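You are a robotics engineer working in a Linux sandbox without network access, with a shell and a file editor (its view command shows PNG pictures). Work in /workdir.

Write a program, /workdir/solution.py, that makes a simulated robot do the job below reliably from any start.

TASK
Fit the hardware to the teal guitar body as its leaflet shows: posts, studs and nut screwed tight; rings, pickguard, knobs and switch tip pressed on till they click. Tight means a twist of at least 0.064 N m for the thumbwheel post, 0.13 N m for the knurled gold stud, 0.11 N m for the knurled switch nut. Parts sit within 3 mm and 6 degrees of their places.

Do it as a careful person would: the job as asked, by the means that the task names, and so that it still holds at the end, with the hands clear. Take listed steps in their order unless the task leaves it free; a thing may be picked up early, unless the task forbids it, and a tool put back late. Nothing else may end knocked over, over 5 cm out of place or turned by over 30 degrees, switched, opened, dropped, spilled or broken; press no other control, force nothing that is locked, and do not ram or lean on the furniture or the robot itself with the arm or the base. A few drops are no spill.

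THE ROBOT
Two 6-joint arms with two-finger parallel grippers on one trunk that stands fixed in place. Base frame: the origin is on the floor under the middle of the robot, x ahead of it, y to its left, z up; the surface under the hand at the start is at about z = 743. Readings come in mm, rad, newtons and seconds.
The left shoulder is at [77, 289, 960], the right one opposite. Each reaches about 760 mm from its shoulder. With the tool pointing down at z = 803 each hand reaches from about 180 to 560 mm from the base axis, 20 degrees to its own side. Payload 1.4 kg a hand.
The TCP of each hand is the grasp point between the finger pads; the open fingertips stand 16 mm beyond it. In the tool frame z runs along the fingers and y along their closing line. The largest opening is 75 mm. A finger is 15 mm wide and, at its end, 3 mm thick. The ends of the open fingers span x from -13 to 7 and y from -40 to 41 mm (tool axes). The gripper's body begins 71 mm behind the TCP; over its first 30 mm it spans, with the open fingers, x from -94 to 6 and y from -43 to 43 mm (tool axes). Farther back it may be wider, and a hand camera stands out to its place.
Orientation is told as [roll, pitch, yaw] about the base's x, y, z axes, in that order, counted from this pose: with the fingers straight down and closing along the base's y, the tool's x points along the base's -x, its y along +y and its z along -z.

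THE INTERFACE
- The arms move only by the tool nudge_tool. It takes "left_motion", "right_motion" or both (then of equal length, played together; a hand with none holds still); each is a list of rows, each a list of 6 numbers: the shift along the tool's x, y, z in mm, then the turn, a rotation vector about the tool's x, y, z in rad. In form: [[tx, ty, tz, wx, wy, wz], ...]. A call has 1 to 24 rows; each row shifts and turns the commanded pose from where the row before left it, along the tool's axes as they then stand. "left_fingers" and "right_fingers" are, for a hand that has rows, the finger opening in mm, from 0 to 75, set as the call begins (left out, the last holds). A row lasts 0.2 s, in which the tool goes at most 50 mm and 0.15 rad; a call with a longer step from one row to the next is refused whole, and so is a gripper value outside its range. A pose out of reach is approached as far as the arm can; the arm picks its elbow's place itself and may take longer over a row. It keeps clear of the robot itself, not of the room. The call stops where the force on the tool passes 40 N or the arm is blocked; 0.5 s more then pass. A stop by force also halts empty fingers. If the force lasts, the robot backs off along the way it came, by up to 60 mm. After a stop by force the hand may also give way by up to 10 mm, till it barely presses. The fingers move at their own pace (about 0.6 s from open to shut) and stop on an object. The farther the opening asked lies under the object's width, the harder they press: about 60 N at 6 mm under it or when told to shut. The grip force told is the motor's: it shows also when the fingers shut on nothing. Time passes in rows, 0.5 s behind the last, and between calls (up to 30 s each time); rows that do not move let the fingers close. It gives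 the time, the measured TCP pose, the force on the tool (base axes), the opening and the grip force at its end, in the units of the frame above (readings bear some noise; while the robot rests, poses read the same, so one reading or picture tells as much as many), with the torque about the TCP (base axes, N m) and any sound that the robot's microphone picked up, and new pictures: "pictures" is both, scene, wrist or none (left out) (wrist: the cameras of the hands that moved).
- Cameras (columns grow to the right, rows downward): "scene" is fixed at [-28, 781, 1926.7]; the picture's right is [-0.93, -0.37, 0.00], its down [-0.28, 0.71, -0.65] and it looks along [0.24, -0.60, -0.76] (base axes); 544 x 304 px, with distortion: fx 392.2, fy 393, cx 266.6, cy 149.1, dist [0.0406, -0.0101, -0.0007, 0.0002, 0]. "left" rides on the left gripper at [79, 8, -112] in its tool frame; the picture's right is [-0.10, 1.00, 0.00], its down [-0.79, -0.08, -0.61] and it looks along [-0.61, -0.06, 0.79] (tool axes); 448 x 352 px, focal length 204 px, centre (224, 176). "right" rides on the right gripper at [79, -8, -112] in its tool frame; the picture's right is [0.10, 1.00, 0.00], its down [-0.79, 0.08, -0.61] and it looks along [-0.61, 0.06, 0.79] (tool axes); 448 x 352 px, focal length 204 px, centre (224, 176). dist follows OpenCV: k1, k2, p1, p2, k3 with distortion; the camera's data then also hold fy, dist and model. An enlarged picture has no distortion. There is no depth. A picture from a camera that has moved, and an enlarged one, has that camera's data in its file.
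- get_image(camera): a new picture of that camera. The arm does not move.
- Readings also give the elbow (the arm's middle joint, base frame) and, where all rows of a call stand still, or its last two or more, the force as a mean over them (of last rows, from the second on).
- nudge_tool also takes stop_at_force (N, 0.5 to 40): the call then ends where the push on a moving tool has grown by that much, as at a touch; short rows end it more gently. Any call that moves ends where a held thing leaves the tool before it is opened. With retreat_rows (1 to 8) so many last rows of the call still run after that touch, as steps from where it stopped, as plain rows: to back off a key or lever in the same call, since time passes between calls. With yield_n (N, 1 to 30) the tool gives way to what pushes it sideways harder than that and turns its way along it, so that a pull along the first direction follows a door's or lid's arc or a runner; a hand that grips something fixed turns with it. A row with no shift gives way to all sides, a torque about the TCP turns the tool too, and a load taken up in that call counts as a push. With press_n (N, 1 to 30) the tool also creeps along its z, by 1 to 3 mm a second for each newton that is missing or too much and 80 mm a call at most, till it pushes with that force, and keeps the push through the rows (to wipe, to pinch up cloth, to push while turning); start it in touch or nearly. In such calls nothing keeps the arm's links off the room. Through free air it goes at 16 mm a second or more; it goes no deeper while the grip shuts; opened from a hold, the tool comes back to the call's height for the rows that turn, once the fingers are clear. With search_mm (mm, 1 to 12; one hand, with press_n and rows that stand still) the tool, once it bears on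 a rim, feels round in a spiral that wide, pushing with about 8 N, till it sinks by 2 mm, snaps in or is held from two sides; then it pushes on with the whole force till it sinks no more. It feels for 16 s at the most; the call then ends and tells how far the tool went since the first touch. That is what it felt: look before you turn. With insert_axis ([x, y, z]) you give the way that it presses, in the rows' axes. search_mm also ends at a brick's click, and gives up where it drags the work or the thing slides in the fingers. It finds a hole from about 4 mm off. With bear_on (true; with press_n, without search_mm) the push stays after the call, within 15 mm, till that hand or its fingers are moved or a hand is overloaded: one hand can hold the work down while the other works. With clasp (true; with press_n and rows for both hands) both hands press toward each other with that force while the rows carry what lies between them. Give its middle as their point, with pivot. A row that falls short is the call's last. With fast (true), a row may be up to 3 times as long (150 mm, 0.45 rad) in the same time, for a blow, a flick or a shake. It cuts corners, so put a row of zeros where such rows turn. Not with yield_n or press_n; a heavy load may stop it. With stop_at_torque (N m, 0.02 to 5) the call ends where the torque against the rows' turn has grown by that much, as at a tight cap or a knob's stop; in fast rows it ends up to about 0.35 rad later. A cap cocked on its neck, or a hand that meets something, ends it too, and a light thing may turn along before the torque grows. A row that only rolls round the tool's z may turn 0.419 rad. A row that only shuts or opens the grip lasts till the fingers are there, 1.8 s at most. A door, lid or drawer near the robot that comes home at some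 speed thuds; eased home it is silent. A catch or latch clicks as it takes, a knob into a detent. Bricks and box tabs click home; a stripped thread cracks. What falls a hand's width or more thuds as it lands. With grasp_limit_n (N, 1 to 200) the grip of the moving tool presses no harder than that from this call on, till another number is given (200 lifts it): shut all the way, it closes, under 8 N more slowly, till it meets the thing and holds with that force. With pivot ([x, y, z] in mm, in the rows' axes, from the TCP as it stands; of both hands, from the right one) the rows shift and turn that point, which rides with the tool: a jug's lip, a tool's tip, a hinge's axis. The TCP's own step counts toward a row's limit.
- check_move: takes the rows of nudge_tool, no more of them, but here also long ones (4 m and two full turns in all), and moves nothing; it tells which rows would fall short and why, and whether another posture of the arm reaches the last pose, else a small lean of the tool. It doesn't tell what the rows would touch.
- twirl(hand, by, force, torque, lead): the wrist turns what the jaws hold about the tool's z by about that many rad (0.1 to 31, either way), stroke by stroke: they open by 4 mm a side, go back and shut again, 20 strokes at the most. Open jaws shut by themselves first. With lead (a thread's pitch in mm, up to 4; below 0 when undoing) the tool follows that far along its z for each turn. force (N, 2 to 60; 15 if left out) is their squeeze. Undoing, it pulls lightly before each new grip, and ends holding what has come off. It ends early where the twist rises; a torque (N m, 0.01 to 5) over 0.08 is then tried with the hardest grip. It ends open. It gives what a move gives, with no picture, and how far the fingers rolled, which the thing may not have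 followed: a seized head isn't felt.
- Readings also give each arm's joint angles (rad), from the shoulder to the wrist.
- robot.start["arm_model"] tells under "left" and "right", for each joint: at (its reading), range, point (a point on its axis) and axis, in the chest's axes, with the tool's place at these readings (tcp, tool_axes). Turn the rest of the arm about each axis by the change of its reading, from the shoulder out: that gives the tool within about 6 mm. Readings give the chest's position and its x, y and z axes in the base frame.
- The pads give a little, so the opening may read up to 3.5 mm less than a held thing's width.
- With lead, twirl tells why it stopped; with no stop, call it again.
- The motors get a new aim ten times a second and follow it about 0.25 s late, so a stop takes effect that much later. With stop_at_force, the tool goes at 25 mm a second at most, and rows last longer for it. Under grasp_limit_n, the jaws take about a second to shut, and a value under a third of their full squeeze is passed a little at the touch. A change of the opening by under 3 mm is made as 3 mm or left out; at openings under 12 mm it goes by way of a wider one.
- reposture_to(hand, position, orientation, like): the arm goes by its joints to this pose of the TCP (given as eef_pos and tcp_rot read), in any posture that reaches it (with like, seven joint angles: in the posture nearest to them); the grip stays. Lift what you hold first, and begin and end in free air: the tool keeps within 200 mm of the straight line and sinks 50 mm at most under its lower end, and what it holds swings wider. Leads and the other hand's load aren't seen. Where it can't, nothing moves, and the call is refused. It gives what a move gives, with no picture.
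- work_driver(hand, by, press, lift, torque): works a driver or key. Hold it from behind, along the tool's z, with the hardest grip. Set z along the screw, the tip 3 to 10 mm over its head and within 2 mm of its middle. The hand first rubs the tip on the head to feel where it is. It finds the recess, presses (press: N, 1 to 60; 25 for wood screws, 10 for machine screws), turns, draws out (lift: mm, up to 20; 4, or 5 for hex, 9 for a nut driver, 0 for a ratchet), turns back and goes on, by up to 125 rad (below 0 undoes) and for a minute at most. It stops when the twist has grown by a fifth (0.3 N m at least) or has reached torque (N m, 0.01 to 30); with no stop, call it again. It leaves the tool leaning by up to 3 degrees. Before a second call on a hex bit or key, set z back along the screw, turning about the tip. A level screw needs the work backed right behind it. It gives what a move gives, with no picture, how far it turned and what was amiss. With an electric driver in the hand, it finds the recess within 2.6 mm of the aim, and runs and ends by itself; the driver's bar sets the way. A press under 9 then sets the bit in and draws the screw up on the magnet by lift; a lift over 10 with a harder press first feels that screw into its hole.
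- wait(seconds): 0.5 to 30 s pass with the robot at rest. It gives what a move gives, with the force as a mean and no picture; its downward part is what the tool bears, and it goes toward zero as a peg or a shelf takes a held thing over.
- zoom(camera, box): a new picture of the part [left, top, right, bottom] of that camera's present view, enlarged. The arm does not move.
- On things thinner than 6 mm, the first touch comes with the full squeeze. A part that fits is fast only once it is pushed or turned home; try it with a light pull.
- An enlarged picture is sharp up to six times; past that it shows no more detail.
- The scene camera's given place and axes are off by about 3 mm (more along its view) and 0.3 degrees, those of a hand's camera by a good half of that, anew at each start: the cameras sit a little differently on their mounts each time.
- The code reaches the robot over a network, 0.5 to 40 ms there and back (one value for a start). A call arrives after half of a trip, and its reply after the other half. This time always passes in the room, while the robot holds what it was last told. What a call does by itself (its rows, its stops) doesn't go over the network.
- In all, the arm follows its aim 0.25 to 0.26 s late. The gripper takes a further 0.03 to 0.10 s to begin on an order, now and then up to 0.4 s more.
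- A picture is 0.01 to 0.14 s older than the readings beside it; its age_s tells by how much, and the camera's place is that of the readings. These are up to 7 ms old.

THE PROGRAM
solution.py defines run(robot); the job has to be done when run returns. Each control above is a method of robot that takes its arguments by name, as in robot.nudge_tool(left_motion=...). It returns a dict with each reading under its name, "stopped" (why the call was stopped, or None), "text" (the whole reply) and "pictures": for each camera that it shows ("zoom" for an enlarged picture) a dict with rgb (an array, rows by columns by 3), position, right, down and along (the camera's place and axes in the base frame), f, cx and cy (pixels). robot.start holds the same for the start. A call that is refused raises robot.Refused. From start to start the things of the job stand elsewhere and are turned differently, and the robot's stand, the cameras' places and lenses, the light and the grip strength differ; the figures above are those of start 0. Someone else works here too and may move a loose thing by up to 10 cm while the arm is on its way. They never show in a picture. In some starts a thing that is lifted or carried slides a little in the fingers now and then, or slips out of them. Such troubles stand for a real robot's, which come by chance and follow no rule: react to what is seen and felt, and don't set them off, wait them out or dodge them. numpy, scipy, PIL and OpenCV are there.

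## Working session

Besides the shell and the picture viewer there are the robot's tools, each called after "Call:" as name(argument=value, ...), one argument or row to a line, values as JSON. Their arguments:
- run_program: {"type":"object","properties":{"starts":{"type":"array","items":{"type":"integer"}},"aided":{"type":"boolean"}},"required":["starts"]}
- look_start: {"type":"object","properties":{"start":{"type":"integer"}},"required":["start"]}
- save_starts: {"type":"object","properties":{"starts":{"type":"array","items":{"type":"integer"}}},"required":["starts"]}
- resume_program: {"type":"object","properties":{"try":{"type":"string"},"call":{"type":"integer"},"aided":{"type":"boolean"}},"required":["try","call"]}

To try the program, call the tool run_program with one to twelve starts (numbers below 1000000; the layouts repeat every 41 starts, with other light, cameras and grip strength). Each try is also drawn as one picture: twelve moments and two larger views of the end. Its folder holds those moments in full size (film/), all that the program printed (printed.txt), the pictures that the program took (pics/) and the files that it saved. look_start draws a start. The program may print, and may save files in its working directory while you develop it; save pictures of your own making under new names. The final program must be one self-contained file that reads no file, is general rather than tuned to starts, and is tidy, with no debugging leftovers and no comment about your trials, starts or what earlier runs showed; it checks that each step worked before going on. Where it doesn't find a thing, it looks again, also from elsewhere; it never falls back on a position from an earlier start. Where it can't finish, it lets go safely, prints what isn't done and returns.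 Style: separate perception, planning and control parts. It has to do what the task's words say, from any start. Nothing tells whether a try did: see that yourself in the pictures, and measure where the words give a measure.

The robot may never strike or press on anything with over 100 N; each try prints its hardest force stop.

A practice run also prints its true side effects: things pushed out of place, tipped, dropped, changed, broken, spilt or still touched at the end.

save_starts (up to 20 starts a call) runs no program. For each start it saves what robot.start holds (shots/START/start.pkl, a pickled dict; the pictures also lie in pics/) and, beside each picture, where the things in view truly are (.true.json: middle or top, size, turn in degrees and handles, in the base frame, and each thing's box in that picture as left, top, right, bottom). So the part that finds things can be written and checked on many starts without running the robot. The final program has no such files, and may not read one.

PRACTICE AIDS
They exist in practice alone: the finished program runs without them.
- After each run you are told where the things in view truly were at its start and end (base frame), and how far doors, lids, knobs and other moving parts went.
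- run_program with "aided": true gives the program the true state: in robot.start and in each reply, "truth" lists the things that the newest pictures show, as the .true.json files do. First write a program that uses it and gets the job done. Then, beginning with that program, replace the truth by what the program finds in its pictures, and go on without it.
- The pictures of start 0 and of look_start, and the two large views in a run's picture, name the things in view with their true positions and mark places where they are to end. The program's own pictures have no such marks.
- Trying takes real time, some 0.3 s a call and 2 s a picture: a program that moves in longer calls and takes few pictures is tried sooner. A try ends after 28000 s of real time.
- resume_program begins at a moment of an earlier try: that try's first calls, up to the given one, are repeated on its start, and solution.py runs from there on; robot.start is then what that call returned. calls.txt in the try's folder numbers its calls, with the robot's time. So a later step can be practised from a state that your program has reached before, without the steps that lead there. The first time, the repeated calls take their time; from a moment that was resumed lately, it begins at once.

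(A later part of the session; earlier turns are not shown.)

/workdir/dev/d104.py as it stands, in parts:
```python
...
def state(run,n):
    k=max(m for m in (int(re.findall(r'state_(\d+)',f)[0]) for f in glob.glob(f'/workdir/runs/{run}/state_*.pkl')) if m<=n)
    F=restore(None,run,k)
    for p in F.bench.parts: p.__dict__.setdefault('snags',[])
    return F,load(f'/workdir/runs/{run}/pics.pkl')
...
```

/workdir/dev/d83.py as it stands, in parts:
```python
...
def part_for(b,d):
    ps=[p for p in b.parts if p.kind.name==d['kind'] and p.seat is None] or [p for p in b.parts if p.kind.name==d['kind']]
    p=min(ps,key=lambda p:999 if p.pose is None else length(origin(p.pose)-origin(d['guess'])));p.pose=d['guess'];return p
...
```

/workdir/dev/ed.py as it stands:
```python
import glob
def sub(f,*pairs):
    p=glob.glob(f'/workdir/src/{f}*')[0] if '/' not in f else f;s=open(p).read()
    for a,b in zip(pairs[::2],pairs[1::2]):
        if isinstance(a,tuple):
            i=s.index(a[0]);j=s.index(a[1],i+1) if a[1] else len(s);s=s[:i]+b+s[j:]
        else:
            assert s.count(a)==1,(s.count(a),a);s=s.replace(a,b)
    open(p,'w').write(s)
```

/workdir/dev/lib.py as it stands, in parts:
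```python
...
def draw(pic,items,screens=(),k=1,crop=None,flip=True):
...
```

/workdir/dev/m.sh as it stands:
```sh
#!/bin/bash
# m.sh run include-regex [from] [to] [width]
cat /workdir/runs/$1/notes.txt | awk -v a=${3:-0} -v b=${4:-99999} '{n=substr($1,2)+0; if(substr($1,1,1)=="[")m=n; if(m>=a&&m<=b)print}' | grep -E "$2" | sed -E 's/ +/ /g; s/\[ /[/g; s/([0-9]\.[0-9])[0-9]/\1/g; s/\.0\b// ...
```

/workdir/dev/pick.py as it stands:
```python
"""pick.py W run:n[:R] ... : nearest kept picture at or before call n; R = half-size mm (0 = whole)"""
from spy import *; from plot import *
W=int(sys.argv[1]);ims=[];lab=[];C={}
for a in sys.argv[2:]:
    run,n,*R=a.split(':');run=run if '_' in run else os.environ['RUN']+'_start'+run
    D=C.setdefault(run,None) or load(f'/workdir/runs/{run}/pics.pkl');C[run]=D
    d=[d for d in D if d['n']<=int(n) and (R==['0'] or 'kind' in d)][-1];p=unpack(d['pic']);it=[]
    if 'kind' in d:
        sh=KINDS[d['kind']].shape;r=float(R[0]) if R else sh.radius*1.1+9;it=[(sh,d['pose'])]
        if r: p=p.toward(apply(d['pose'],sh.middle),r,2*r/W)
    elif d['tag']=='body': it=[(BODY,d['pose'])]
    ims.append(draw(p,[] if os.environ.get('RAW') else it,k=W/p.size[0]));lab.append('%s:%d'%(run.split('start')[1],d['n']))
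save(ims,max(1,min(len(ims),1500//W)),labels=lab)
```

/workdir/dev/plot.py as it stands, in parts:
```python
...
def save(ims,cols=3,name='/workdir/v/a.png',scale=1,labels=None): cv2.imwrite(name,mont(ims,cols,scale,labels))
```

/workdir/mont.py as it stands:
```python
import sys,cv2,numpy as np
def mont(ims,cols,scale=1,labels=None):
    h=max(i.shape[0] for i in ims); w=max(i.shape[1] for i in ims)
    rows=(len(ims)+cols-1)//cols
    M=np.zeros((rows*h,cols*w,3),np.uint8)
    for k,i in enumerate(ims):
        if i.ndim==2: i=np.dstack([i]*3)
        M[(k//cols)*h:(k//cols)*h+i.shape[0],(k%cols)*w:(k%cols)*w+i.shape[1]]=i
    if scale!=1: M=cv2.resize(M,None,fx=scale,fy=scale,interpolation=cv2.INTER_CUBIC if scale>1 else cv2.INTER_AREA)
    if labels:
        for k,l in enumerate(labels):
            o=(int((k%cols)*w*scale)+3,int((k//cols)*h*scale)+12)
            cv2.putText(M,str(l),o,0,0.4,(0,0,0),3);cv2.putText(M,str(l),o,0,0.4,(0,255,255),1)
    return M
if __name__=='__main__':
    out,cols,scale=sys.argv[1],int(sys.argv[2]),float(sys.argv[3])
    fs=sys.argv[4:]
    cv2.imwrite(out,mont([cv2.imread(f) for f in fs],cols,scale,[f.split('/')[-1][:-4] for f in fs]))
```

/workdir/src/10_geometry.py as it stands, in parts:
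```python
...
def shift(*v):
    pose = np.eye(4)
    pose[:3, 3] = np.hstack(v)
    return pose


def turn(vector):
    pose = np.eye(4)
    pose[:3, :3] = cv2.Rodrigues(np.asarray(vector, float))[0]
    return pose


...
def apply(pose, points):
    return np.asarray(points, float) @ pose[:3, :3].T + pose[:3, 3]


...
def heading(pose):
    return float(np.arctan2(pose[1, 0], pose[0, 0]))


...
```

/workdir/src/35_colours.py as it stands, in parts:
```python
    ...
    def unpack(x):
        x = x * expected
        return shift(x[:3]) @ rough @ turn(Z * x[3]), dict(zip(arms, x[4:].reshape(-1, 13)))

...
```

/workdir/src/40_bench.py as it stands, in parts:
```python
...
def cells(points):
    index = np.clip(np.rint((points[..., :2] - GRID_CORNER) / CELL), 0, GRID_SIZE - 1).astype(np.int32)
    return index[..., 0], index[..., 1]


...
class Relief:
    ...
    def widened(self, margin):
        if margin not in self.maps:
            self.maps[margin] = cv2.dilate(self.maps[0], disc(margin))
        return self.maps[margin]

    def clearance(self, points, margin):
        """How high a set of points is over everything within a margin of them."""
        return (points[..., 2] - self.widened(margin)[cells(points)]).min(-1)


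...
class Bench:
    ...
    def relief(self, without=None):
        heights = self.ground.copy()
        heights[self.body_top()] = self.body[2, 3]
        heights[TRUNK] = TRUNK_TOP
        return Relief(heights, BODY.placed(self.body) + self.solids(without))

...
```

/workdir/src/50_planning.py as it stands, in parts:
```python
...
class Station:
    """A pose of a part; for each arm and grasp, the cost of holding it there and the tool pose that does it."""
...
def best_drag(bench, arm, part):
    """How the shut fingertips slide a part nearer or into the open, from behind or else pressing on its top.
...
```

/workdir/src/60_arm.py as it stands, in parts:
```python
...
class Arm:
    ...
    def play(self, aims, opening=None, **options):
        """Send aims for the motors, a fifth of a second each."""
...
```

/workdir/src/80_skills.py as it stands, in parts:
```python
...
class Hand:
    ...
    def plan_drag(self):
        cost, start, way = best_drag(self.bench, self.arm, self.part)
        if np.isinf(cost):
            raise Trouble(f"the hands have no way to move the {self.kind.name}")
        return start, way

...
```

View /workdir/v/a.png

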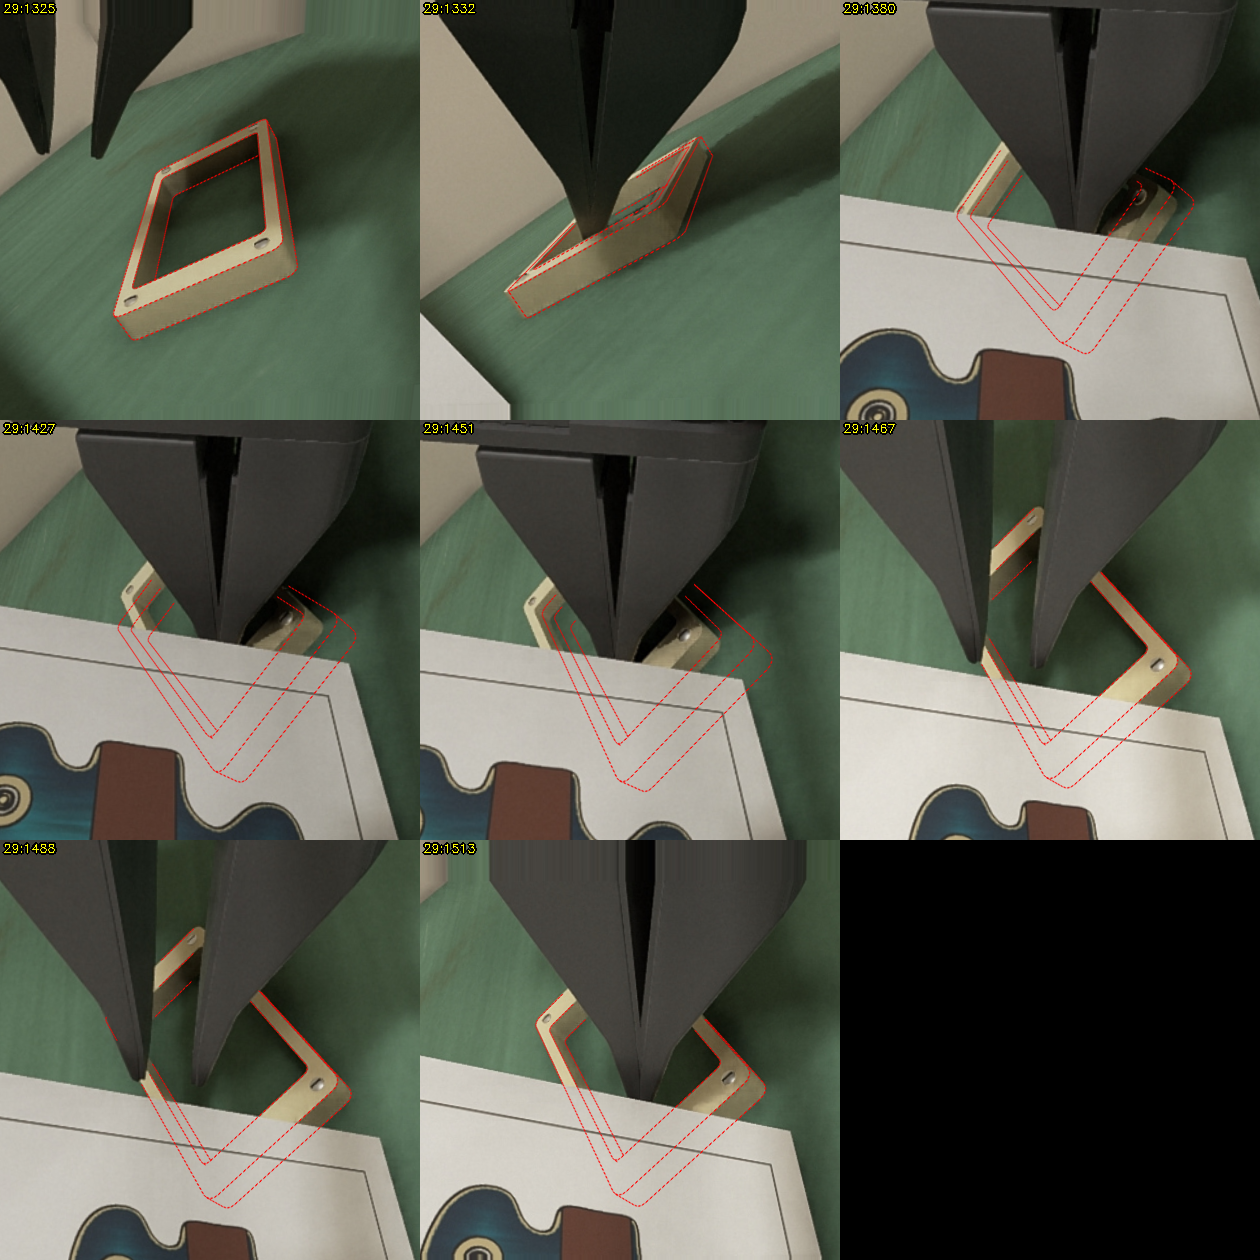

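```bash
cd /workdir; cat src/40_bench.py; ls runs/039_start29 runs/039_start29/film | head -40; grep -i -E "leaflet|card|ring" runs/039_start29/*.txt | grep -v notes.txt | head -12 | cut -c1-260
```

```text
# =====================================================================================================
# PERCEPTION 4: what lies where on the bench, and how high things stand there
# =====================================================================================================

CELL, GRID_CORNER, GRID_SIZE = 2.0, np.array([-60.0, -860.0]), np.array([500, 880])
GRID = GRID_CORNER + CELL * np.dstack(np.meshgrid(*map(np.arange, GRID_SIZE), indexing="ij"))
BLOCK_HEIGHT, CLUTTER_HEIGHT, TALL = 13.5, 28.0, 600.0
STAND_SLOPE = 2.0     # the leaflets' stands, behind the body and to its left, lean back
MAT = oblong(470, 340, x=-38)
TRUNK, TRUNK_TOP = (GRID[..., 0] < 166) & (np.abs(GRID[..., 1]) < 460), 860.0


def cells(points):
    index = np.clip(np.rint((points[..., :2] - GRID_CORNER) / CELL), 0, GRID_SIZE - 1).astype(np.int32)
    return index[..., 0], index[..., 1]


def disc(radius):
    return cv2.getStructuringElement(cv2.MORPH_ELLIPSE, (2 * round(radius / CELL) + 1,) * 2)


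def laid_on(pose, outline):
    return apply(pose, np.c_[outline, np.zeros(len(outline))])


def footprint(outline):
    return cv2.fillPoly(np.zeros(GRID_SIZE, np.uint8), [np.stack(cells(outline)[::-1], 1)], 1) > 0


def grown(mask, radius):
    return cv2.distanceTransform(np.uint8(~mask), cv2.DIST_L2, 5) * CELL <= radius


def shrunk(mask, radius):
    return ~grown(~mask, radius)


def squared_off(mask):
    """Each patch filled out to its least rectangle, since a part that lies against a thing hides some of it."""
    outlines = cv2.findContours(np.uint8(mask), cv2.RETR_EXTERNAL, cv2.CHAIN_APPROX_SIMPLE)[0]
    filled = np.uint8(mask)
    for outline in outlines:
        cv2.fillConvexPoly(filled, np.int32(cv2.boxPoints(cv2.minAreaRect(outline)).round()), 1)
    return filled > 0


class Relief:
    """Heights on the grid."""

    def __init__(self, heights, solids=()):
        heights = np.float32(heights).copy()
        for solid in solids:
            corners = np.stack(cells(solid.corners)[::-1], 1)
            low, high = corners.min(0), corners.max(0) + 1
            window = heights[low[1]:high[1], low[0]:high[0]]
            top = cv2.fillConvexPoly(np.zeros_like(window), cv2.convexHull(corners - low), solid.corners[:, 2].max())
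            np.maximum(window, top, out=window)
        self.maps = {0: heights}

    def widened(self, margin):
        if margin not in self.maps:
            self.maps[margin] = cv2.dilate(self.maps[0], disc(margin))
        return self.maps[margin]

    def clearance(self, points, margin):
        """How high a set of points is over everything within a margin of them."""
        return (points[..., 2] - self.widened(margin)[cells(points)]).min(-1)


class Part:
    """One piece of hardware. It has no pose while it is not known where it is, and a seat once it is fitted."""

    def __init__(self, kind, pose=None):
        self.kind, self.pose, self.seat = kind, pose, None
        self.fast = False    # clicked on or in its thread: not to be pulled at
        self.misses = []     # the grasps that have failed on it as it lies
        self.snags = []      # the directions in which it would not slide

    @property
    def middle(self):
        return apply(self.pose, self.kind.shape.middle)

    @property
    def leeway(self):
        """How far (mm) it may seem to be from its seat; one that is fast can only seem so."""
        return 4.0 if self.fast else 2.7

    @property
    def corners(self):
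        return apply(self.pose, self.kind.shape.corners)

    @property
    def solids(self):
        return [] if self.pose is None else self.kind.shape.placed(self.pose)


def overlap(a, b):
    """Whether two parts or finds cannot both be where they seem to be."""
    small, large = sorted((a, b), key=lambda thing: thing.kind.shape.radius)
    if large.kind is RING and small.kind.shape.radius < 25:
        return False
    outline = cv2.convexHull(np.float32(apply(large.pose, large.kind.shape.corners)[:, :2]))[:, 0]
    return inside(outline, small.middle) > -2


def assign(parts, finds, doubts, least):
    """Give parts the poses of the finds that suit them best, taken all together."""
    def merit(find):
        return find.merit - 0.08 * sum(kind is find.kind and length(place - find.middle) < 15 for kind, place in doubts)

    places = []
    for find in sorted(finds, key=lambda f: -merit(f) - 0.003 * f.kind.shape.radius):
        place = next((place for place in places if overlap(place[0], find)), None)
        if place is None:
            places.append([find])
        elif find.kind.shape.radius > 0.6 * place[0].kind.shape.radius:
            place.append(find)
    options = [[[find for find in place if find.kind is part.kind] for place in places] for part in parts]
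    scores = np.array([[sum(w * merit(find) for w, find in zip((1, 0.1), fitting)) for fitting in row] for row in options])
    for row, column in zip(*linear_sum_assignment(np.maximum(scores.reshape(len(parts), -1), least), maximize=True)):
        if scores[row, column] > least:
            parts[row].pose = options[row][column][0].pose
            say('  assigned', parts[row].kind.name, scores[row, column], parts[row].middle, lean(parts[row].pose))  #D


class Bench:
    """All that is known of the workplace."""

    def __init__(self, body):
        self.body, self.table = body, body[2, 3] - BODY_HEIGHT
        self.parts = [Part(kind) for kind, _ in STEPS]
        self.doubts = []    # kinds, and places where they were thought to be and then not seen
        self.green, self.rack = np.zeros(GRID_SIZE, bool), []
        self.ground = np.full(GRID_SIZE, self.table + CLUTTER_HEIGHT)
        self.remodel()

    @property
    def missing(self):
        return [part for part in self.parts if part.pose is None]

    def solids(self, without=None):
        return [solid for part in self.parts if part is not without for solid in part.solids]

    def around(self, part, place, radius=70):
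        """The solids near a place, other than a part's own."""
        solids = self.solids(part) + BODY.placed(self.body) + [BODY_SLAB.moved(self.body)]
        return [solid for solid in solids if length(solid.middle - place) < radius + solid.radius]

    def beside(self, part):
        """The solids near a part that rise above its foot."""
        foot = part.corners[:, 2].min()
        return [s for s in self.around(part, part.middle, part.kind.shape.radius + 12) if s.corners[:, 2].max() > foot + 2.5]

    def body_top(self):
        return footprint(laid_on(self.body, body_rim()))

    def level_at(self, place):
        """The height of the body's top or, beside it, of the table."""
        x, y, _ = apply(inverse(self.body), place)
        return self.body[2, 3] if inside(BODY_RIM, (x, y)) > 0 else self.table

    def move_body(self, pose):
        """Correct the body's pose, and with it that of all that is on the body."""
        for part in self.parts:
            if part.pose is not None and self.level_at(part.middle) > self.table:
                part.pose = pose @ inverse(self.body) @ part.pose
        self.body = pose

    def set_seat(self, part, seat):
        part.seat, part.pose = seat, part.pose if seat is None else self.body @ seat
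        self.remodel()

    def remodel(self):
        """A fitted part that is fast is a landmark on the body; one with some play only hides what is behind it."""
        self.guitar = Shape().add(BODY, np.eye(4))
        for part in self.parts:
            if part.seat is not None and part.fast:
                self.guitar.add(part.kind.shape, part.seat)
            elif part.seat is not None:
                self.guitar.solids += part.kind.shape.placed(part.seat)

    def take_stock(self, pictures, least=0.46, on_body=False):
        """Look for the missing parts: first standing as they should, then lying any way."""
        top = self.body_top()
        areas = [(self.table, ~top & (GRID[..., 0] > 150) & (GRID[..., 0] < 830))] + [(self.body[2, 3], top)] * on_body
        finds = []
        for toppled, enough in ((False, 0.72), (True, least)):
            kinds = list(dict.fromkeys(part.kind for part in self.missing))
            if not kinds:
                return
            for picture, (level, area) in product(pictures, areas):
                finds += search(kinds, copy(picture), level, lambda at, area=area: area[cells(at)], self.solids(), toppled)
            for picture, host, kind in product(pictures, self.parts, kinds):
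                if host.kind is PICKGUARD and host.pose is not None and kind.shape.radius < 25 and picture.shows(host.middle):
                    finds += [find for find in [search_on(host, kind, copy(picture))] if overlap(find, host)]
            assign(self.missing, [find for find in finds if self.is_news(find)], self.doubts, enough)

    def is_news(self, find):
        """Whether a find is more than another view of a part that is known."""
        for part in self.parts:
            if part.pose is not None and (overlap(find, part) or (part.seat is not None and length(find.middle - part.middle) < 20)):
                size, foot = find.kind.shape.radius / part.kind.shape.radius, apply(find.pose, find.kind.shape.corners)[:, 2].min()
                stands_on = size < 0.5 and abs(foot - part.corners[:, 2].max()) < 1
                stands_out = size > 2 or (size < 0.5 and find.middle[2] > part.middle[2] + 4)
                if not (stands_on or (stands_out and find.merit > 0.63)):
                    return False
        return True

    def chart(self, pictures):
        """Work out the heights of everything but the guitar and its parts, from where the table is not bare."""
        points, covered = np.dstack([GRID, np.full(GRID_SIZE, self.table)]), np.zeros(GRID_SIZE, bool)
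        for picture in pictures:
            pixels = np.clip(picture.project(points), -1e4, 1e4) / 4
            seen = picture.shows(points) & (sample(picture.clear, pixels) > 0.5)
            green = sample(np.float32(Palette(picture)(picture.pyramid[2])[..., GREEN]), pixels) > 0.3
            self.green |= seen & green
            covered |= seen & ~green & (sample(picture.clear_of(self.solids()), pixels) > 0.5)
        self.rack = self.rack or find_rack(self.body, pictures, self.solids())
        known = Relief(np.full(GRID_SIZE, self.table), self.rack)
        bare = grown(shrunk(self.green, 4), 4) | footprint(laid_on(self.body, MAT)) | (known.widened(8) > self.table + 1)
        tall = grown(shrunk(~bare, 48), 64) & ~bare & (Relief(np.zeros(GRID_SIZE), self.solids()).widened(2) == 0)
        near, far = cells(np.array([[150, 0], [340, 0]]))[0]
        table_begins = near + (~tall[near:far]).argmax(0)
        before_table = (np.arange(GRID_SIZE[0])[:, None] < table_begins) & (~tall[near:far]).any(0)
        things = grown(shrunk(covered & ~bare & ~tall, 3), 3)
        things |= squared_off(things) & ~bare
        _, labels, boxes, _ = cv2.connectedComponentsWithStats(np.uint8(grown(things, 10)))
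        heights = np.where(boxes[:, 2:4].max(1) * CELL > 160, BLOCK_HEIGHT, CLUTTER_HEIGHT)[labels]
        set_back = GRID[..., 0] - np.maximum.accumulate(np.where(tall, -TALL, GRID[..., 0]))
        leaning = np.where(GRID[..., 1] > self.body[1, 3] - 250, np.minimum(CLUTTER_HEIGHT + STAND_SLOPE * set_back, TALL), TALL)
        self.ground = known.widened(0) + np.select([before_table, tall, things], [0, leaning, heights], 0)

    def relief(self, without=None):
        heights = self.ground.copy()
        heights[self.body_top()] = self.body[2, 3]
        heights[TRUNK] = TRUNK_TOP
        return Relief(heights, BODY.placed(self.body) + self.solids(without))

    def free_spots(self, part):
        """Places, some way apart, on the table or the body's top where a part can be put down with room round it."""
        heights = self.relief(part).widened(0)
        top = self.body_top() & ~footprint(laid_on(self.body, oblong(330, 96, x=5)))
        table = shrunk(grown(shrunk(self.green, 4), 34), 30)    # with the places that parts hid
        flat = (table & (heights < self.table + 0.5)) | (shrunk(top, 4) & (heights < self.body[2, 3] + 0.5))
        room = cv2.distanceTransform(np.uint8(flat), cv2.DIST_L2, 5) * CELL - part.kind.shape.radius
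        room = np.where((GRID[..., 0] < 620) & (np.abs(GRID[..., 1]) < 620), np.minimum(room, 30), 0)
        spots = []
        while room.max() > 6:
            cell = np.unravel_index(room.argmax(), room.shape)
            spots.append(np.r_[GRID[cell], heights[cell]])
            cv2.circle(room, (int(cell[1]), int(cell[0])), int(55 / CELL), 0, -1)
        return spots
runs/039_start29:
calls.pkl
calls.txt
film
film.png
notes.txt
pics
pics.pkl
printed.txt
solution.py
state_1035.pkl
state_1076.pkl
state_1130.pkl
state_1205.pkl
state_1262.pkl
state_128.pkl
state_1320.pkl
state_2340.pkl
state_2439.pkl
state_2492.pkl
state_2552.pkl
state_2598.pkl
state_2654.pkl
state_2724.pkl
state_2921.pkl
state_299.pkl
state_418.pkl
state_478.pkl
state_737.pkl
state_924.pkl

runs/039_start29/film:
00_0s.png
01_81s.png
02_168s.png
03_335s.png
04_523s.png
05_896s.png
06_1109s.png
07_1523s.png
runs/039_start29/printed.txt:Trying again: the pickup ring is not where it was.
runs/039_start29/printed.txt:Trying again: the pickup ring is not where it was.
runs/039_start29/printed.txt:Trying again: the pickup ring is not where it was.
runs/039_start29/printed.txt:Trying again: the pickup ring is not where it was.
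runs/039_start29/printed.txt:Trying again: the pickup ring is not where it was.
runs/039_start29/printed.txt:Trying again: the pickup ring is not where it was.
runs/039_start29/printed.txt:Trying again: the pickup ring is not where it was.
runs/039_start29/printed.txt:Trying again: the pickup ring is not where it was.
runs/039_start29/printed.txt:Trying again: the pickup ring is not where it was.
runs/039_start29/printed.txt:Trying again: the pickup ring is not where it was.
```

```bash
cd /workdir/dev; cat spy.py | head -c 6000; cat d104.py | head -c 3000; ls ../shots | tr '\n' ' '
```

```text
"""dev wrapper: logs calls and pictures of the run into its folder"""
import lib
from lib import *
CAP=[3600,62]
class Spy:
    def __init__(s,robot):
        s._r=robot;s.start=robot.start;s.Refused=robot.Refused;s.n=0;s.T={};s.t0=time.time();s.last=robot.start;s.t=0;s.truth=robot.start.get('truth')
        s.out=open('notes.txt','w');s.calls=open('calls.pkl','wb');s.pics=open('pics.pkl','wb');s.np=0;lib.SPY=s
    def say(s,*a): print('[%d %.0fs]'%(s.n,s.t),*[round(x,2) if isinstance(x,float) else x for x in a],file=s.out,flush=True)
    def __getattr__(s,name):
        def call(**kw):
            t=time.time();s.n+=1
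            if s.n>CAP[0] or time.time()-s.t0>CAP[1]*60: raise SystemError('cap')
            try: r=getattr(s._r,name)(**kw)
            except s.Refused as e: s.say('REFUSED',name,e);raise
            dt=time.time()-t;e=s.T.setdefault(name,[0,0]);e[0]+=1;e[1]+=dt;s.last=r;s.t=r.get('t',s.t);s.truth=r.get('truth') or s.truth
            pickle.dump((s.n,name,kw,dt,{k:v for k,v in r.items() if k not in('pictures','text')}),s.calls)
            odd={k:v for k,v in r.items() if not k.startswith(('left_','right_','chest')) and k not in('t','text','pictures','truth','taken') and 'joints allow' not in k and 'f, cx' not in k and 'stops so far' not in k and v is not None}
            if odd and name!='check_move': s.say('   >>',name,odd)
            return r
        return call
    def done(s):
        s.say('real %.0f cpu %.0f'%(time.time()-s.t0,time.process_time()),{k:(v[0],round(v[1])) for k,v in s.T.items()});s.calls.close();s.pics.close()
def load(f):
    o=[];f=open(f,'rb')
    while 1:
        try:o.append(pickle.load(f))
        except Exception: return o

class _P(pickle.Pickler):
    def persistent_id(s,o): return 'robot' if isinstance(o,Spy) else o.name if isinstance(o,Kind) else None
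def checkpoint(R,tag):
    _P(open(f'state_{lib.SPY.n}.pkl','wb')).dump(R);say('CHECKPOINT',tag,lib.SPY.n)
def restore(spy,run,n):
    class U(pickle.Unpickler):
        def persistent_load(s,i): return spy if i=='robot' else KINDS[i]
    R=U(open(f'/workdir/runs/{run}/state_{n}.pkl','rb')).load()
    if spy: spy.n=n
    return R
def truth(name): return [(t['centre'],t.get('tilt'),t.get('yaw'),t['foot_top_z']) for t in lib.SPY.truth or [] if name in t['name']]
from d83 import *
def state(run,n):
    k=max(m for m in (int(re.findall(r'state_(\d+)',f)[0]) for f in glob.glob(f'/workdir/runs/{run}/state_*.pkl')) if m<=n)
    F=restore(None,run,k)
    for p in F.bench.parts: p.__dict__.setdefault('snags',[])
    return F,load(f'/workdir/runs/{run}/pics.pkl')
def plan(run,n,i):
    F,P=state(run,n);k,seat=STEPS[i];d=[d for d in P if d['n']<=n and d['tag']=='part' and d['kind']==k.name][-1]
    p=part_for(F.bench,d);p.pose=d['pose'];t=time.time();m=next_move(F.bench,F.robot.arms,p,F.bench.body@seat)
    if m is None: best_drag(F.bench,nearest_of(F.robot.arms,p.middle),p)
    print(round(time.time()-t),'s')
def again(run,n,name,least=.7):
    F,P=state(run,n);d=[d for d in P if d['n']<=n and d['tag']=='again'][-1];b=F.bench
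    g=[e for e in P if e['n']<=n and e['tag']=='part' and e['kind']==name][-1]
    p=part_for(b,g);p.pose=None;b.move_body(d['G']);b.take_stock([unpack(d['pic'])],least,True);print(d['n'],None if p.pose is None else (p.middle,lean(p.pose)))
if __name__=='__main__':
    again('035_start14',1246,'silver humbucker');again('035_start14',1256,'silver humbucker',.6)
    plan('035_start3',1296,10);plan('035_start3',1407,10);plan('035_start17',1654,17);plan('035_start17',1604,17);plan('035_start13',421,3)
0 1 10 11 12 13 14 15 16 17 18 19 2 3 4 5 6 7 8 9 
```

```bash
cd /workdir/dev; cat > d124.py <<'E'
from d104 import *
from plot import *
def chart(F,box=(150,900,-800,800),k=1):
    b=F.bench;h=b.relief().widened(0)-b.table
    im=cv2.applyColorMap(np.uint8(np.clip(np.sqrt(np.maximum(h,0))*22,0,255)),cv2.COLORMAP_JET)[...,::-1]
    (i0,i1),(j0,j1)=cells(np.array([[box[0],box[2]],[box[1],box[3]]]))
    return cv2.resize(np.ascontiguousarray(im[i0:i1,j0:j1][::-1,::-1]),None,fx=k,fy=k,interpolation=cv2.INTER_NEAREST)
if __name__=='__main__':
    F,P=state('039_start29',1320)
    S=[d for d in P if d['tag']=='survey'][5];A=[d for d in P if d['tag']=='again' and d['n']<1465][-1]
    ims=[chart(F,(400,900,-700,0),2)]+[draw(unpack(d['pic']),[],k=700/unpack(d['pic']).size[0]) for d in (S,A)]
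    ims.append(cv2.resize(cv2.imread('/workdir/runs/039_start29/film/00_0s.png')[...,::-1],(700,400)))
    save(ims,2)
E
python d124.py 2>&1 | tail -5
```

```text
(no output)
```

View /workdir/v/a.png

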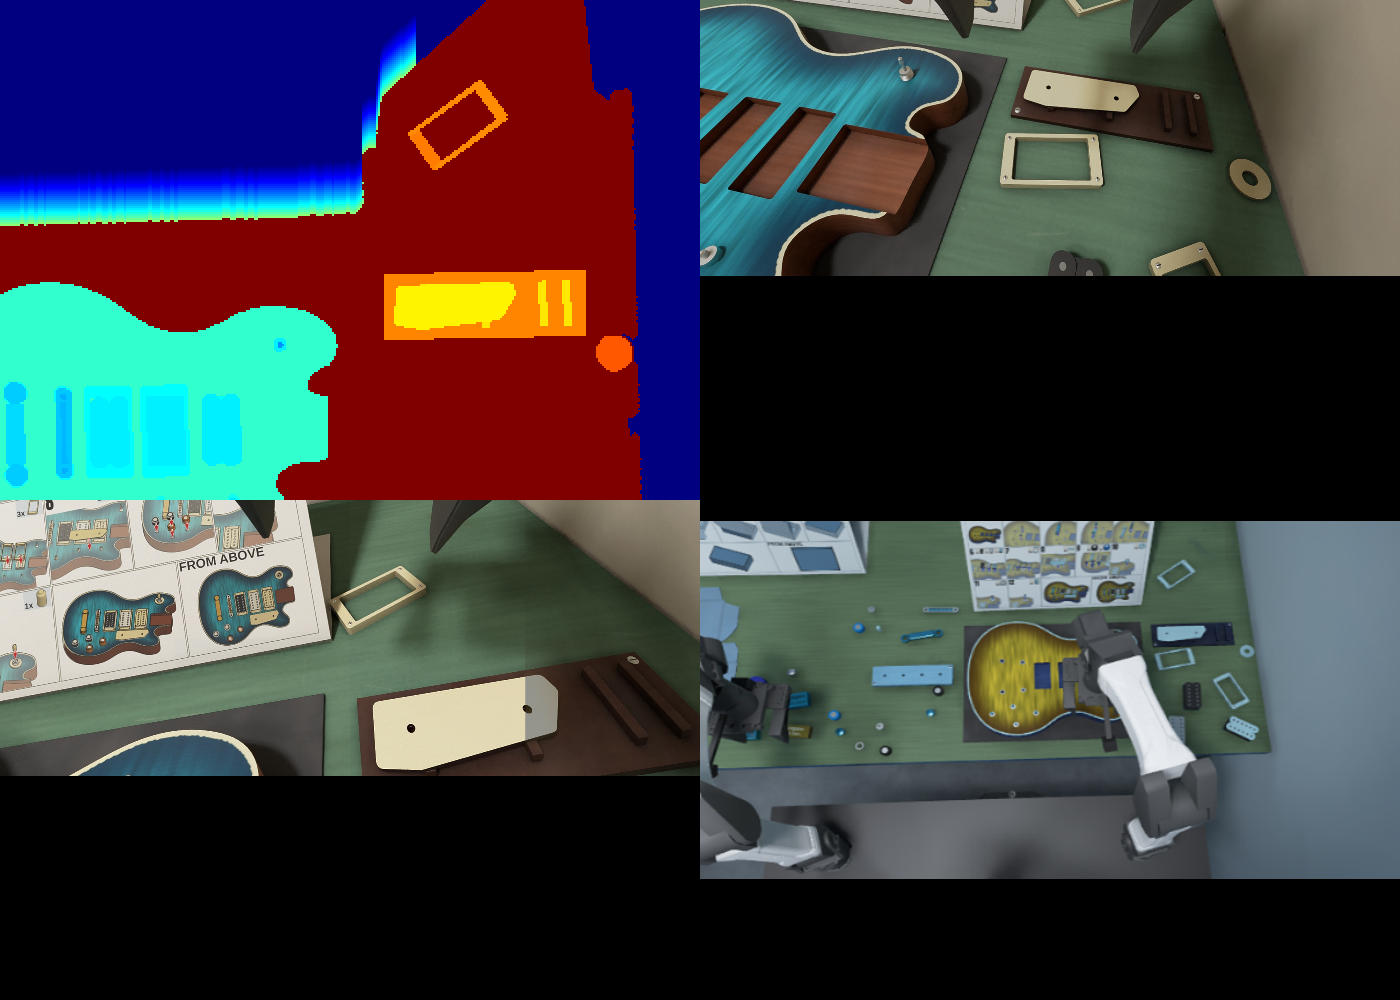

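```bash
cd /workdir/dev; cat > d125.py <<'E'
from d104 import *
import inspect
F,P=state('039_start29',1320);b=F.bench;arm=F.robot.right
for n in (1325,1349,1373,1444):
    d=[d for d in P if d['n']<=n and d['tag']=='part'][-1];p=part_for(b,d);p.pose=d['pose'];print(n,p.middle,heading(p.pose))
    best_drag(b,arm,p)
    R=b.relief(p)
    for bend in .35*np.arange(-2,5):
        inw=apply(turn(Z*(-.237+bend)),-X)
        print('  %.2f'%bend,inw[:2].round(2),[round(float(Station(RING,shift(inw*s)@p.pose,[arm],b,R).costs.min()),1) for s in (0,20,40,60,80)],[round(float(R.clearance(p.corners+inw*s,0))) for s in (20,40,60,80)],[round(float(R.clearance(p.corners+inw*s,24))) for s in (20,40,60,80)])
E
python d125.py 2>&1 | cut -c1-150 | head -50
```

```text
1325 [ 773.19 -457.45  746.3 ] 0.6322423730837622
drag pickup ring 3.3 [-22.44  13.13   0.  ] tilt 0.95 side 0.59 [ 7.16 23.47  5.41]
  -0.70 [-0.59  0.81] [inf, inf, inf, inf, inf] [2, 2, -110, -94] [-66, -170, -162, -142]
  -0.35 [-0.83  0.55] [inf, inf, inf, inf, 8.0] [2, 2, 2, -38] [-46, -118, -118, -102]
  0.00 [-0.97  0.23] [inf, inf, 14.7, 13.5, 7.7] [2, 2, 2, 2] [2, 2, 2, 2]
  0.35 [-0.99 -0.11] [inf, inf, 14.7, 10.0, 6.0] [2, 2, 2, 2] [2, 2, 2, -7]
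  0.70 [-0.89 -0.45] [inf, inf, inf, 11.8, 7.7] [2, 2, 2, 2] [2, 2, 2, 2]
  1.05 [-0.69 -0.73] [inf, inf, inf, inf, inf] [2, 2, 2, 2] [2, 2, 2, 2]
  1.40 [-0.4  -0.92] [inf, inf, inf, inf, inf] [2, 2, 2, 2] [2, 2, 2, 2]
1349 [ 763.96 -443.98  746.03] 0.6276108390720813
drag pickup ring 2.29 [-29.92  34.94   0.  ] tilt 0.77 side 0.7 [ 1.69 19.08  2.6 ]
  -0.70 [-0.59  0.81] [inf, inf, inf, inf, inf] [1, -99, -99, -79] [-171, -171, -147, -127]
  -0.35 [-0.83  0.55] [inf, inf, inf, inf, 7.1] [1, 1, -63, -39] [-147, -139, -119, -87]
  0.00 [-0.97  0.23] [inf, inf, 14.8, 8.5, 6.2] [1, 1, 1, 1] [-39, -95, -75, -47]
  0.35 [-0.99 -0.11] [inf, inf, 14.7, 8.4, 7.1] [1, 1, 1, 1] [1, 1, 1, -8]
  0.70 [-0.89 -0.45] [inf, inf, 14.1, 9.8, 5.7] [1, 1, 1, 1] [1, 1, 1, -8]
  1.05 [-0.69 -0.73] [inf, inf, inf, 12.3, 8.7] [1, 1, 1, 1] [1, 1, 1, 1]
  1.40 [-0.4  -0.92] [inf, inf, inf, inf, inf] [1, 1, 1, 1] [1, 1, 1, 1]
1373 [ 747.89 -420.27  746.51] 0.6442176422105121
drag pickup ring 3.33 [-17.5   19.22   0.  ] tilt 0.71 side 0.65 [ 1.98 19.11  2.76]
  -0.70 [-0.59  0.81] [inf, inf, inf, inf, inf] [-114, -90, -70, -50] [-162, -138, -118, -173]
  -0.35 [-0.83  0.55] [inf, inf, inf, 10.7, 6.3] [-94, -70, -38, 2] [-150, -118, -86, -54]
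  0.00 [-0.97  0.23] [inf, inf, 8.3, 6.1, 5.2] [2, -50, 2, 2] [-142, -106, -66, -30]
  0.35 [-0.99 -0.11] [inf, inf, 8.8, 6.5, 5.4] [2, 2, 2, -7] [-130, -86, -42, -16]
  0.70 [-0.89 -0.45] [inf, inf, inf, 7.7, 6.4] [2, 2, 2, 2] [-118, 2, 2, -16]
  1.05 [-0.69 -0.73] [inf, inf, 14.0, 9.2, 5.5] [2, 2, 2, 2] [-110, 2, 2, -7]
  1.40 [-0.4  -0.92] [inf, inf, 14.3, 12.0, 11.4] [2, 2, 2, 2] [-30, 2, 2, 2]
1444 [ 727.15 -410.51  746.13] 0.43701696183218397
drag pickup ring 4.66 [-17.86  18.9    0.  ] tilt 0.71 side 0.65 [11.31  5.84  2.45]
  -0.70 [-0.59  0.81] [inf, inf, inf, inf, 6.2] [-94, -70, -46, -30] [-142, -118, -94, -122]
  -0.35 [-0.83  0.55] [inf, inf, inf, 6.0, 5.6] [-82, -50, 1, 1] [-130, -98, -66, -38]
  0.00 [-0.97  0.23] [inf, inf, 5.4, 5.9, 4.4] [-74, -38, 1, 1] [-122, -86, -46, -8]
  0.35 [-0.99 -0.11] [inf, inf, 5.5, 4.9, 4.5] [-38, 1, 1, -8] [-122, -82, -38, -17]
  0.70 [-0.89 -0.45] [inf, 8.0, 5.8, 5.3, 4.8] [1, 1, 1, -8] [-122, -66, -17, -17]
  1.05 [-0.69 -0.73] [inf, 7.6, 6.7, 5.9, 5.5] [1, 1, 1, 1] [-118, 1, -8, -17]
  1.40 [-0.4  -0.92] [inf, 8.3, 8.0, 7.6, 7.6] [1, 1, 1, 1] [-122, 1, 1, 1]
```

```bash
cd /workdir/dev; python - <<'E'
from ed import sub
sub('50','''        costs += sum(3 * max(snag @ inward, 0) ** 6 for snag in part.snags)
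''','''        costs += sum(3 * max(snag @ inward, 0) ** 6 for snag in part.snags)
        costs += sum(2 * (hands[:, :3, 0] @ (part.pose @ miss)[:3, 0] > 0.8) for miss in part.misses)
''','''            costs += 2 * (surroundings.clearance(corners + afloat + inward * span, 0) < -5) - 1
''','''            for margin, height, penalty in ((0, 5, 2), (0, 35, 3), (24, 40, 2 * far)):
                costs += penalty * (surroundings.clearance(corners + afloat + inward * span, margin) < -height)
''','totals = costs + worst\n','totals = costs + worst - span / 20\n')
sub('80','''        start, way = self.plan_drag()
        arm.play([arm.aim], 0)
''','''        start, way = self.plan_drag()
        part.misses.append(start)
        arm.play([arm.aim], 0)
''')
E
python d125.py 2>&1 | grep drag | cut -c1-150; ./m.sh 039_start48 "=====|TROUBLE|plan|drag|FAILED|>>|closed|assigned" | awk '/===== 5/{f=1} /===== 6/{f=0} f' | head -70 | cut -c1-190
```

```text
drag pickup ring 3.3 [-22.44  13.13   0.  ] tilt 0.95 side 0.59 [ 7.16 23.47  5.41]
drag pickup ring 4.35 [-22.66  12.75   0.  ] tilt 0.89 side 0.78 [ 8.77 20.93  2.63]
drag pickup ring 7.97 [-55.64 -35.49   0.  ] tilt 0.65 side 0.61 [ 0.   39.95  8.97]
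drag pickup ring 9.66 [-17.86  18.9    0.  ] tilt 0.71 side 0.65 [11.31  5.84  2.45]
[1076 1510s] ===== 5 bridge
[1076 1510s] plan bridge n 103 total 4.6 pick 0 put 0 left w 14.1 tilt -0 -0 side -0 0 lean 0 0 from [412.2 324.1 739.6] to 75 [368. 90. 739.6] mins [
[1082 1521s] plan bridge n 103 total 4.6 pick 0 put 0 left w 14.1 tilt -0 -0 side -0 0 lean 0 0 from [410.4 323.4 739] to 75 [368. 90. 739.6] mins [0 
[1093 1530s] closed 13 7.3 20.1 [-0.4 -0 -0.5]
[1096 1534s] >> nudge_tool {'stopped': 'stopped in row 13 (left hand): the held thing left the tool; the commanded pose is now the measured one', 'sto
[1096 1534s] TROUBLE the left arm: stopped in row 13 (left hand): the held thing left the tool; the commanded pose is now the measured one [('fit_part
[1119 1558s] assigned bridge 0.7 [301.7 -120.2 744.4] 1.5
[1119 1558s] drag bridge -5.9 [-26.3 60.5 0. ] tilt 1.4 side 0.8 [-0.1 53.9 -9.5]
[1126 1579s] drag bridge -5.8 [-11.7 64.9 0. ] tilt 2.6 side 0.4 [2.8 53.3 -2.4]
[1132 1594s] >> nudge_tool {'stopped': 'stopped in row 14 (right hand): the force on the tool passed its limit at 52 N (the readings are from after th
[1132 1594s] TROUBLE the right arm: stopped in row 14 (right hand): the force on the tool passed its limit at 52 N (the readings are from after the st
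[1141 1607s] drag bridge -3.7 [-9.7 65.2 0. ] tilt 1.4 side 0.9 [-2.3 53.6 0.1]
[1144 1613s] drag bridge -5.5 [-8.4 65.4 0. ] tilt 2 side -0.9 [-3.8 -56.7 10.2]
[1148 1620s] TROUBLE the bridge is not where it was [('fit_part', 117), ('set_in', 92), ('fetch', 175), ('draw_nearer', 187), ('draw_nearer', 144), ('
[1156 1633s] drag bridge -5.4 [-6 65.7 0. ] tilt 1.7 side -0.9 [-9.5 -56.2 8.9]
[1159 1639s] drag bridge -1.5 [18.3 -18.4 0. ] tilt 1.6 side -0.9 [-9.3 4.2 -13.2]
[1163 1646s] TROUBLE a pose is out of the right arm's reach [('fit_part', 117), ('set_in', 92), ('fetch', 175), ('draw_nearer', 187), ('draw_nearer', 
[1190 1670s] assigned bridge 0.6 [303.5 -95.5 750.6] 1.4
[1190 1670s] drag bridge -4.4 [-8.1 65.5 0. ] tilt 1 side 0.8 [-3.4 56.7 1.9]
[1193 1693s] drag bridge -6 [-26.4 60.4 0. ] tilt 1.7 side 0.8 [-2.6 -51.1 19.8]
[1216 1738s] assigned bridge 0.8 [249.8 92.4 746.2 ] 1.6
[1216 1738s] plan bridge n 103 total inf pick inf put inf left w 14.1 tilt 0 3.1 side 0.9 0 lean 1.6 0 from [255.5 92.4 746.8] to 0 [461.6 -120.6 792.
[1216 1738s] plan bridge n 120 total 42.5 pick 4.3 put 19.3 right w 11.5 tilt 0.3 0.3 side -0.1 0.7 lean 1.6 0.7 from [255.5 92.4 746.8] to 56 [386. 2
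[1220 1753s] plan bridge n 103 total inf pick inf put inf left w 14.1 tilt 2 3.1 side 1 0 lean 1.5 0 from [248.6 91.5 745.1 ] to 0 [461.6 -120.6 792.8
[1220 1753s] plan bridge n 120 total 39.8 pick 2 put 18.9 right w 11.5 tilt 0.1 0.1 side -0 -0.7 lean 1.5 0.7 from [248.6 91.5 745.1 ] to 53 [387.1 25
[1223 1760s] plan bridge n 103 total inf pick inf put inf left w 14.1 tilt -0 3.1 side 1 0 lean 1.6 0 from [241 96.4 745.7] to 0 [461.6 -120.6 792.8 ]
[1223 1760s] plan bridge n 120 total 40 pick 2.2 put 18.9 right w 11.5 tilt 0.1 0.1 side 0 -0.7 lean 1.6 0.7 from [241 96.4 745.7] to 53 [387.1 253.1 
[1244 1777s] TROUBLE the fingers do not get round the bridge [('fit_part', 117), ('set_in', 92), ('fetch', 178), ('take', 99), ('seize', 89), ('stradd
[1265 1798s] assigned bridge 0.9 [454.9 195.8 745.2] 0.8
[1265 1798s] plan bridge n 103 total inf pick inf put inf left w 14.1 tilt -3.1 3.1 side 0.7 0 lean 0.8 0 from [450.6 195.7 741.4] to 0 [461.6 -120.5 
[1265 1798s] plan bridge n 120 total 53 pick 15.3 put 18.8 left w 11.5 tilt -0 0 side 0.6 0.7 lean 0.8 0.7 from [450.6 195.7 741.4] to 2 [433.6 312. 7
[1268 1812s] drag bridge -8.4 [-55.8 35.1 0. ] tilt 1.5 side -0.9 [-2.6 8.4 21.1]
[1272 1824s] drag bridge -1.3 [-55.9 35 0. ] tilt 1.5 side 0.9 [-7.6 -18.2 5.6]
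[1302 1854s] assigned bridge 0.7 [397.6 178.4 744.5] 2.8
[1302 1854s] drag bridge -2.9 [34.9 29.9 0. ] tilt 2.8 side -0.1 [19.7 24 9.7]
[1305 1871s] drag bridge -2.6 [32.3 57.5 0. ] tilt 2.8 side 0.2 [19.3 16.5 -2.6]
[1324 1891s] assigned bridge 0.8 [426.7 209.2 743] 2.8
[1324 1891s] plan bridge n 103 total inf pick 2.2 put inf left w 14.1 tilt -0.2 3.1 side -0.2 0 lean 2.8 0 from [425.1 210.3 748.4] to 0 [461.6 -120.5
[1324 1891s] plan bridge n 80 total 32.8 pick 4.7 put 6.9 right w 14.1 tilt 0.8 -0.8 side -0.2 0 lean 2.8 1.2 from [425.1 210.3 748.4] to 26 [345.4 11
[1330 1910s] drag bridge -3.9 [-27.1 -60.1 0. ] tilt 1.9 side 0.2 [-2.6 37 14.6]
[1336 1926s] drag bridge -7.1 [-40.2 52.3 0. ] tilt 1.4 side -0.9 [0.4 -0.9 20.6]
[1355 1949s] assigned bridge 0.7 [422 208.9 738.5 ] 2.8
[1355 1949s] plan bridge n 103 total inf pick 0.3 put inf left w 14.1 tilt -0.2 3.1 side 0 0 lean 2.8 0 from [422.1 210.4 744] to 0 [461.6 -120.5 792.
[1355 1949s] plan bridge n 80 total 28.3 pick 0.8 put 6.3 left w 14.1 tilt -0.4 1.1 side -0 -0 lean 2.8 1.2 from [422.1 210.4 744] to 34 [408.5 229.4 
[1360 1962s] plan bridge n 103 total inf pick inf put inf left w 14.1 tilt 1.9 3.1 side 0.9 0 lean 1.4 0 from [422.8 208 754.6] to 0 [461.6 -120.5 792
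[1360 1962s] plan bridge n 120 total 39.5 pick 1.6 put 18.9 left w 11.5 tilt -0 0.1 side -0 -0.7 lean 1.4 0.7 from [422.8 208 754.6] to 47 [369.1 88.8
[1363 1968s] plan bridge n 103 total inf pick inf put inf left w 14.1 tilt 1.9 3.1 side 0.9 0 lean 1.5 0 from [424 212.1 758.2] to 0 [461.6 -120.5 792
[1363 1968s] plan bridge n 120 total 39.3 pick 1.6 put 18.8 left w 11.5 tilt -0.1 0 side -0 -0.7 lean 1.5 0.7 from [424 212.1 758.2] to 47 [369.1 88.8
[1376 1980s] closed 0 6.1 17.5 [-0.6 0.4 1.7]
[1376 1980s] TROUBLE the fingers missed the bridge [('fit_part', 117), ('set_in', 92), ('fetch', 178), ('take', 99), ('seize', 93)]
[1388 2002s] plan bridge n 103 total inf pick inf put inf left w 14.1 tilt -0 3.1 side 1 0 lean 1.6 0 from [408 207.7 746.9] to 0 [461.2 -120.5 792.6]
[1388 2002s] plan bridge n 120 total 44.3 pick 6.6 put 18.8 left w 11.5 tilt -0 0 side -0 0.7 lean 1.6 0.7 from [408 207.7 746.9] to 2 [433.6 312. 748
[1391 2008s] plan bridge n 103 total inf pick inf put inf left w 14.1 tilt 2.5 3.1 side 1 0 lean 1.4 0 from [417 208 755.4] to 0 [461.2 -120.5 792.6] 
[1391 2008s] plan bridge n 120 total 45.4 pick 7.7 put 18.8 left w 11.5 tilt -0 0 side -0 -0.7 lean 1.4 0.7 from [417 208 755.4] to 47 [369.1 88.8 748
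[1394 2014s] plan bridge n 103 total inf pick inf put inf left w 14.1 tilt 2 3.1 side 0.9 0 lean 1.5 0 from [415.1 211 755.7] to 0 [461.2 -120.5 792.6
[1394 2014s] plan bridge n 120 total 45.4 pick 7.7 put 18.8 left w 11.5 tilt -0.1 0 side -0 -0.7 lean 1.5 0.7 from [415.1 211 755.7] to 47 [369.1 88.8
[1407 2025s] TROUBLE the fingers do not get round the bridge [('fit_part', 117), ('set_in', 92), ('fetch', 178), ('take', 99), ('seize', 89), ('stradd
[1419 2046s] plan bridge n 103 total inf pick 4.1 put inf left w 14.1 tilt 0 3.1 side -0 0 lean 3 0 from [410.4 208.8 749.1] to 0 [461.5 -120.9 792.8]
[1419 2046s] plan bridge n 80 total 34.7 pick 7.3 put 6.2 left w 14.1 tilt 0.8 -1 side -0 0 lean 3 1.2 from [410.4 208.8 749.1] to 32 [386. 220.1 785.
[1422 2053s] plan bridge n 103 total inf pick 4 put inf left w 14.1 tilt -0 3.1 side 0 0 lean 3 0 from [410.6 222.6 755.6] to 0 [461.5 -120.9 792.8] m
[1422 2053s] plan bridge n 80 total 30.4 pick 3.3 put 5.9 left w 14.1 tilt -0.6 1.1 side -0 -0 lean 3 1.2 from [410.6 222.6 755.6] to 16 [368. 58.1 78
[1426 2064s] plan bridge n 103 total inf pick 4 put inf left w 14.1 tilt -0 3.1 side 0 0 lean 3.1 0 from [409.9 209.7 774.8] to 0 [461.5 -120.9 792.8]
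[1426 2064s] plan bridge n 80 total 29 pick 3.4 put 4.4 left w 14.1 tilt 0.8 -0.9 side 0 0 lean 3.1 1.2 from [409.9 209.7 774.8] to 32 [386. 220.1 785
[1437 2080s] TROUBLE the bridge is not where it was [('fit_part', 117), ('set_in', 92), ('fetch', 178), ('take', 99), ('seize', 89), ('straddle', 69),
[1449 2102s] plan bridge n 103 total inf pick 4.3 put inf left w 14.1 tilt 0 3.1 side -0.1 0 lean 3 0 from [410.1 208.6 748.2] to 0 [461.8 -120.6 792.
[1449 2102s] plan bridge n 80 total 36.6 pick 5.5 put 9.9 left w 14.1 tilt -0.5 1.3 side 0.1 -0 lean 3 1.2 from [410.1 208.6 748.2] to 38 [408.5 274.5
[1453 2112s] plan bridge n 103 total inf pick 4 put inf left w 14.1 tilt -0.1 3.1 side 0 0 lean 3 0 from [411.1 210.1 757.5] to 0 [461.8 -120.6 792.9]
[1453 2112s] plan bridge n 80 total 30.4 pick 5 put 4.2 left w 14.1 tilt 0.9 -0.8 side 0 0 lean 3 1.2 from [411.1 210.1 757.5] to 0 [432. 280.1 785.9]
[1457 2123s] plan bridge n 103 total inf pick 4 put inf left w 14.1 tilt -0 3.1 side -0 0 lean 3.1 0 from [410.7 223.1 754.9] to 0 [461.8 -120.6 792.9
[1457 2123s] plan bridge n 80 total 34.7 pick 6.1 put 7.4 left w 14.1 tilt 0.7 -1 side -0 0 lean 3.1 1.2 from [410.7 223.1 754.9] to 8 [432. 343.8 785
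```

```bash
cd /workdir/dev; cat tr.py; python tr.py 039_start48 bridge 1090 1460 | head -50 | cut -c1-130; RUN=039 python pick.py 370 48:1126:90 48:1131:90 48:1159:90 48:1200:90 48:1223:70 48:1243:70 48:1268:90 48:1305:90 48:1330:70 48:1363:70 48:1426:70 48:1453:70 2>&1 | tail -3
```

```text
"""tr.py run name from to : truth changes"""
from spy import *
run,nm,a,b=sys.argv[1:5];last={}
for n,name,kw,dt,r in load(f'/workdir/runs/{run}/calls.pkl'):
    for i,t in enumerate([t for t in r.get('truth') or [] if nm in t['name']]):
        if int(a)<=n<=int(b):
            v=np.array([*t['centre'],t.get('tilt') or 0,(t.get('yaw') or 0)*(not any(k in nm for k in('stud','post','knob','plate')))]);k=str(i)
            if k not in last or abs(v-last[k]).max()>float(os.environ.get('TH',.9)): print(n,k[-9:],*v.astype(int),end=' | ');last[k]=v
print()
1090 0 427 316 746 0 32 | 1093 0 427 316 746 1 32 | 1094 0 428 316 760 1 32 | 1096 0 415 175 747 139 -123 | 1097 0 415 175 747 141
```

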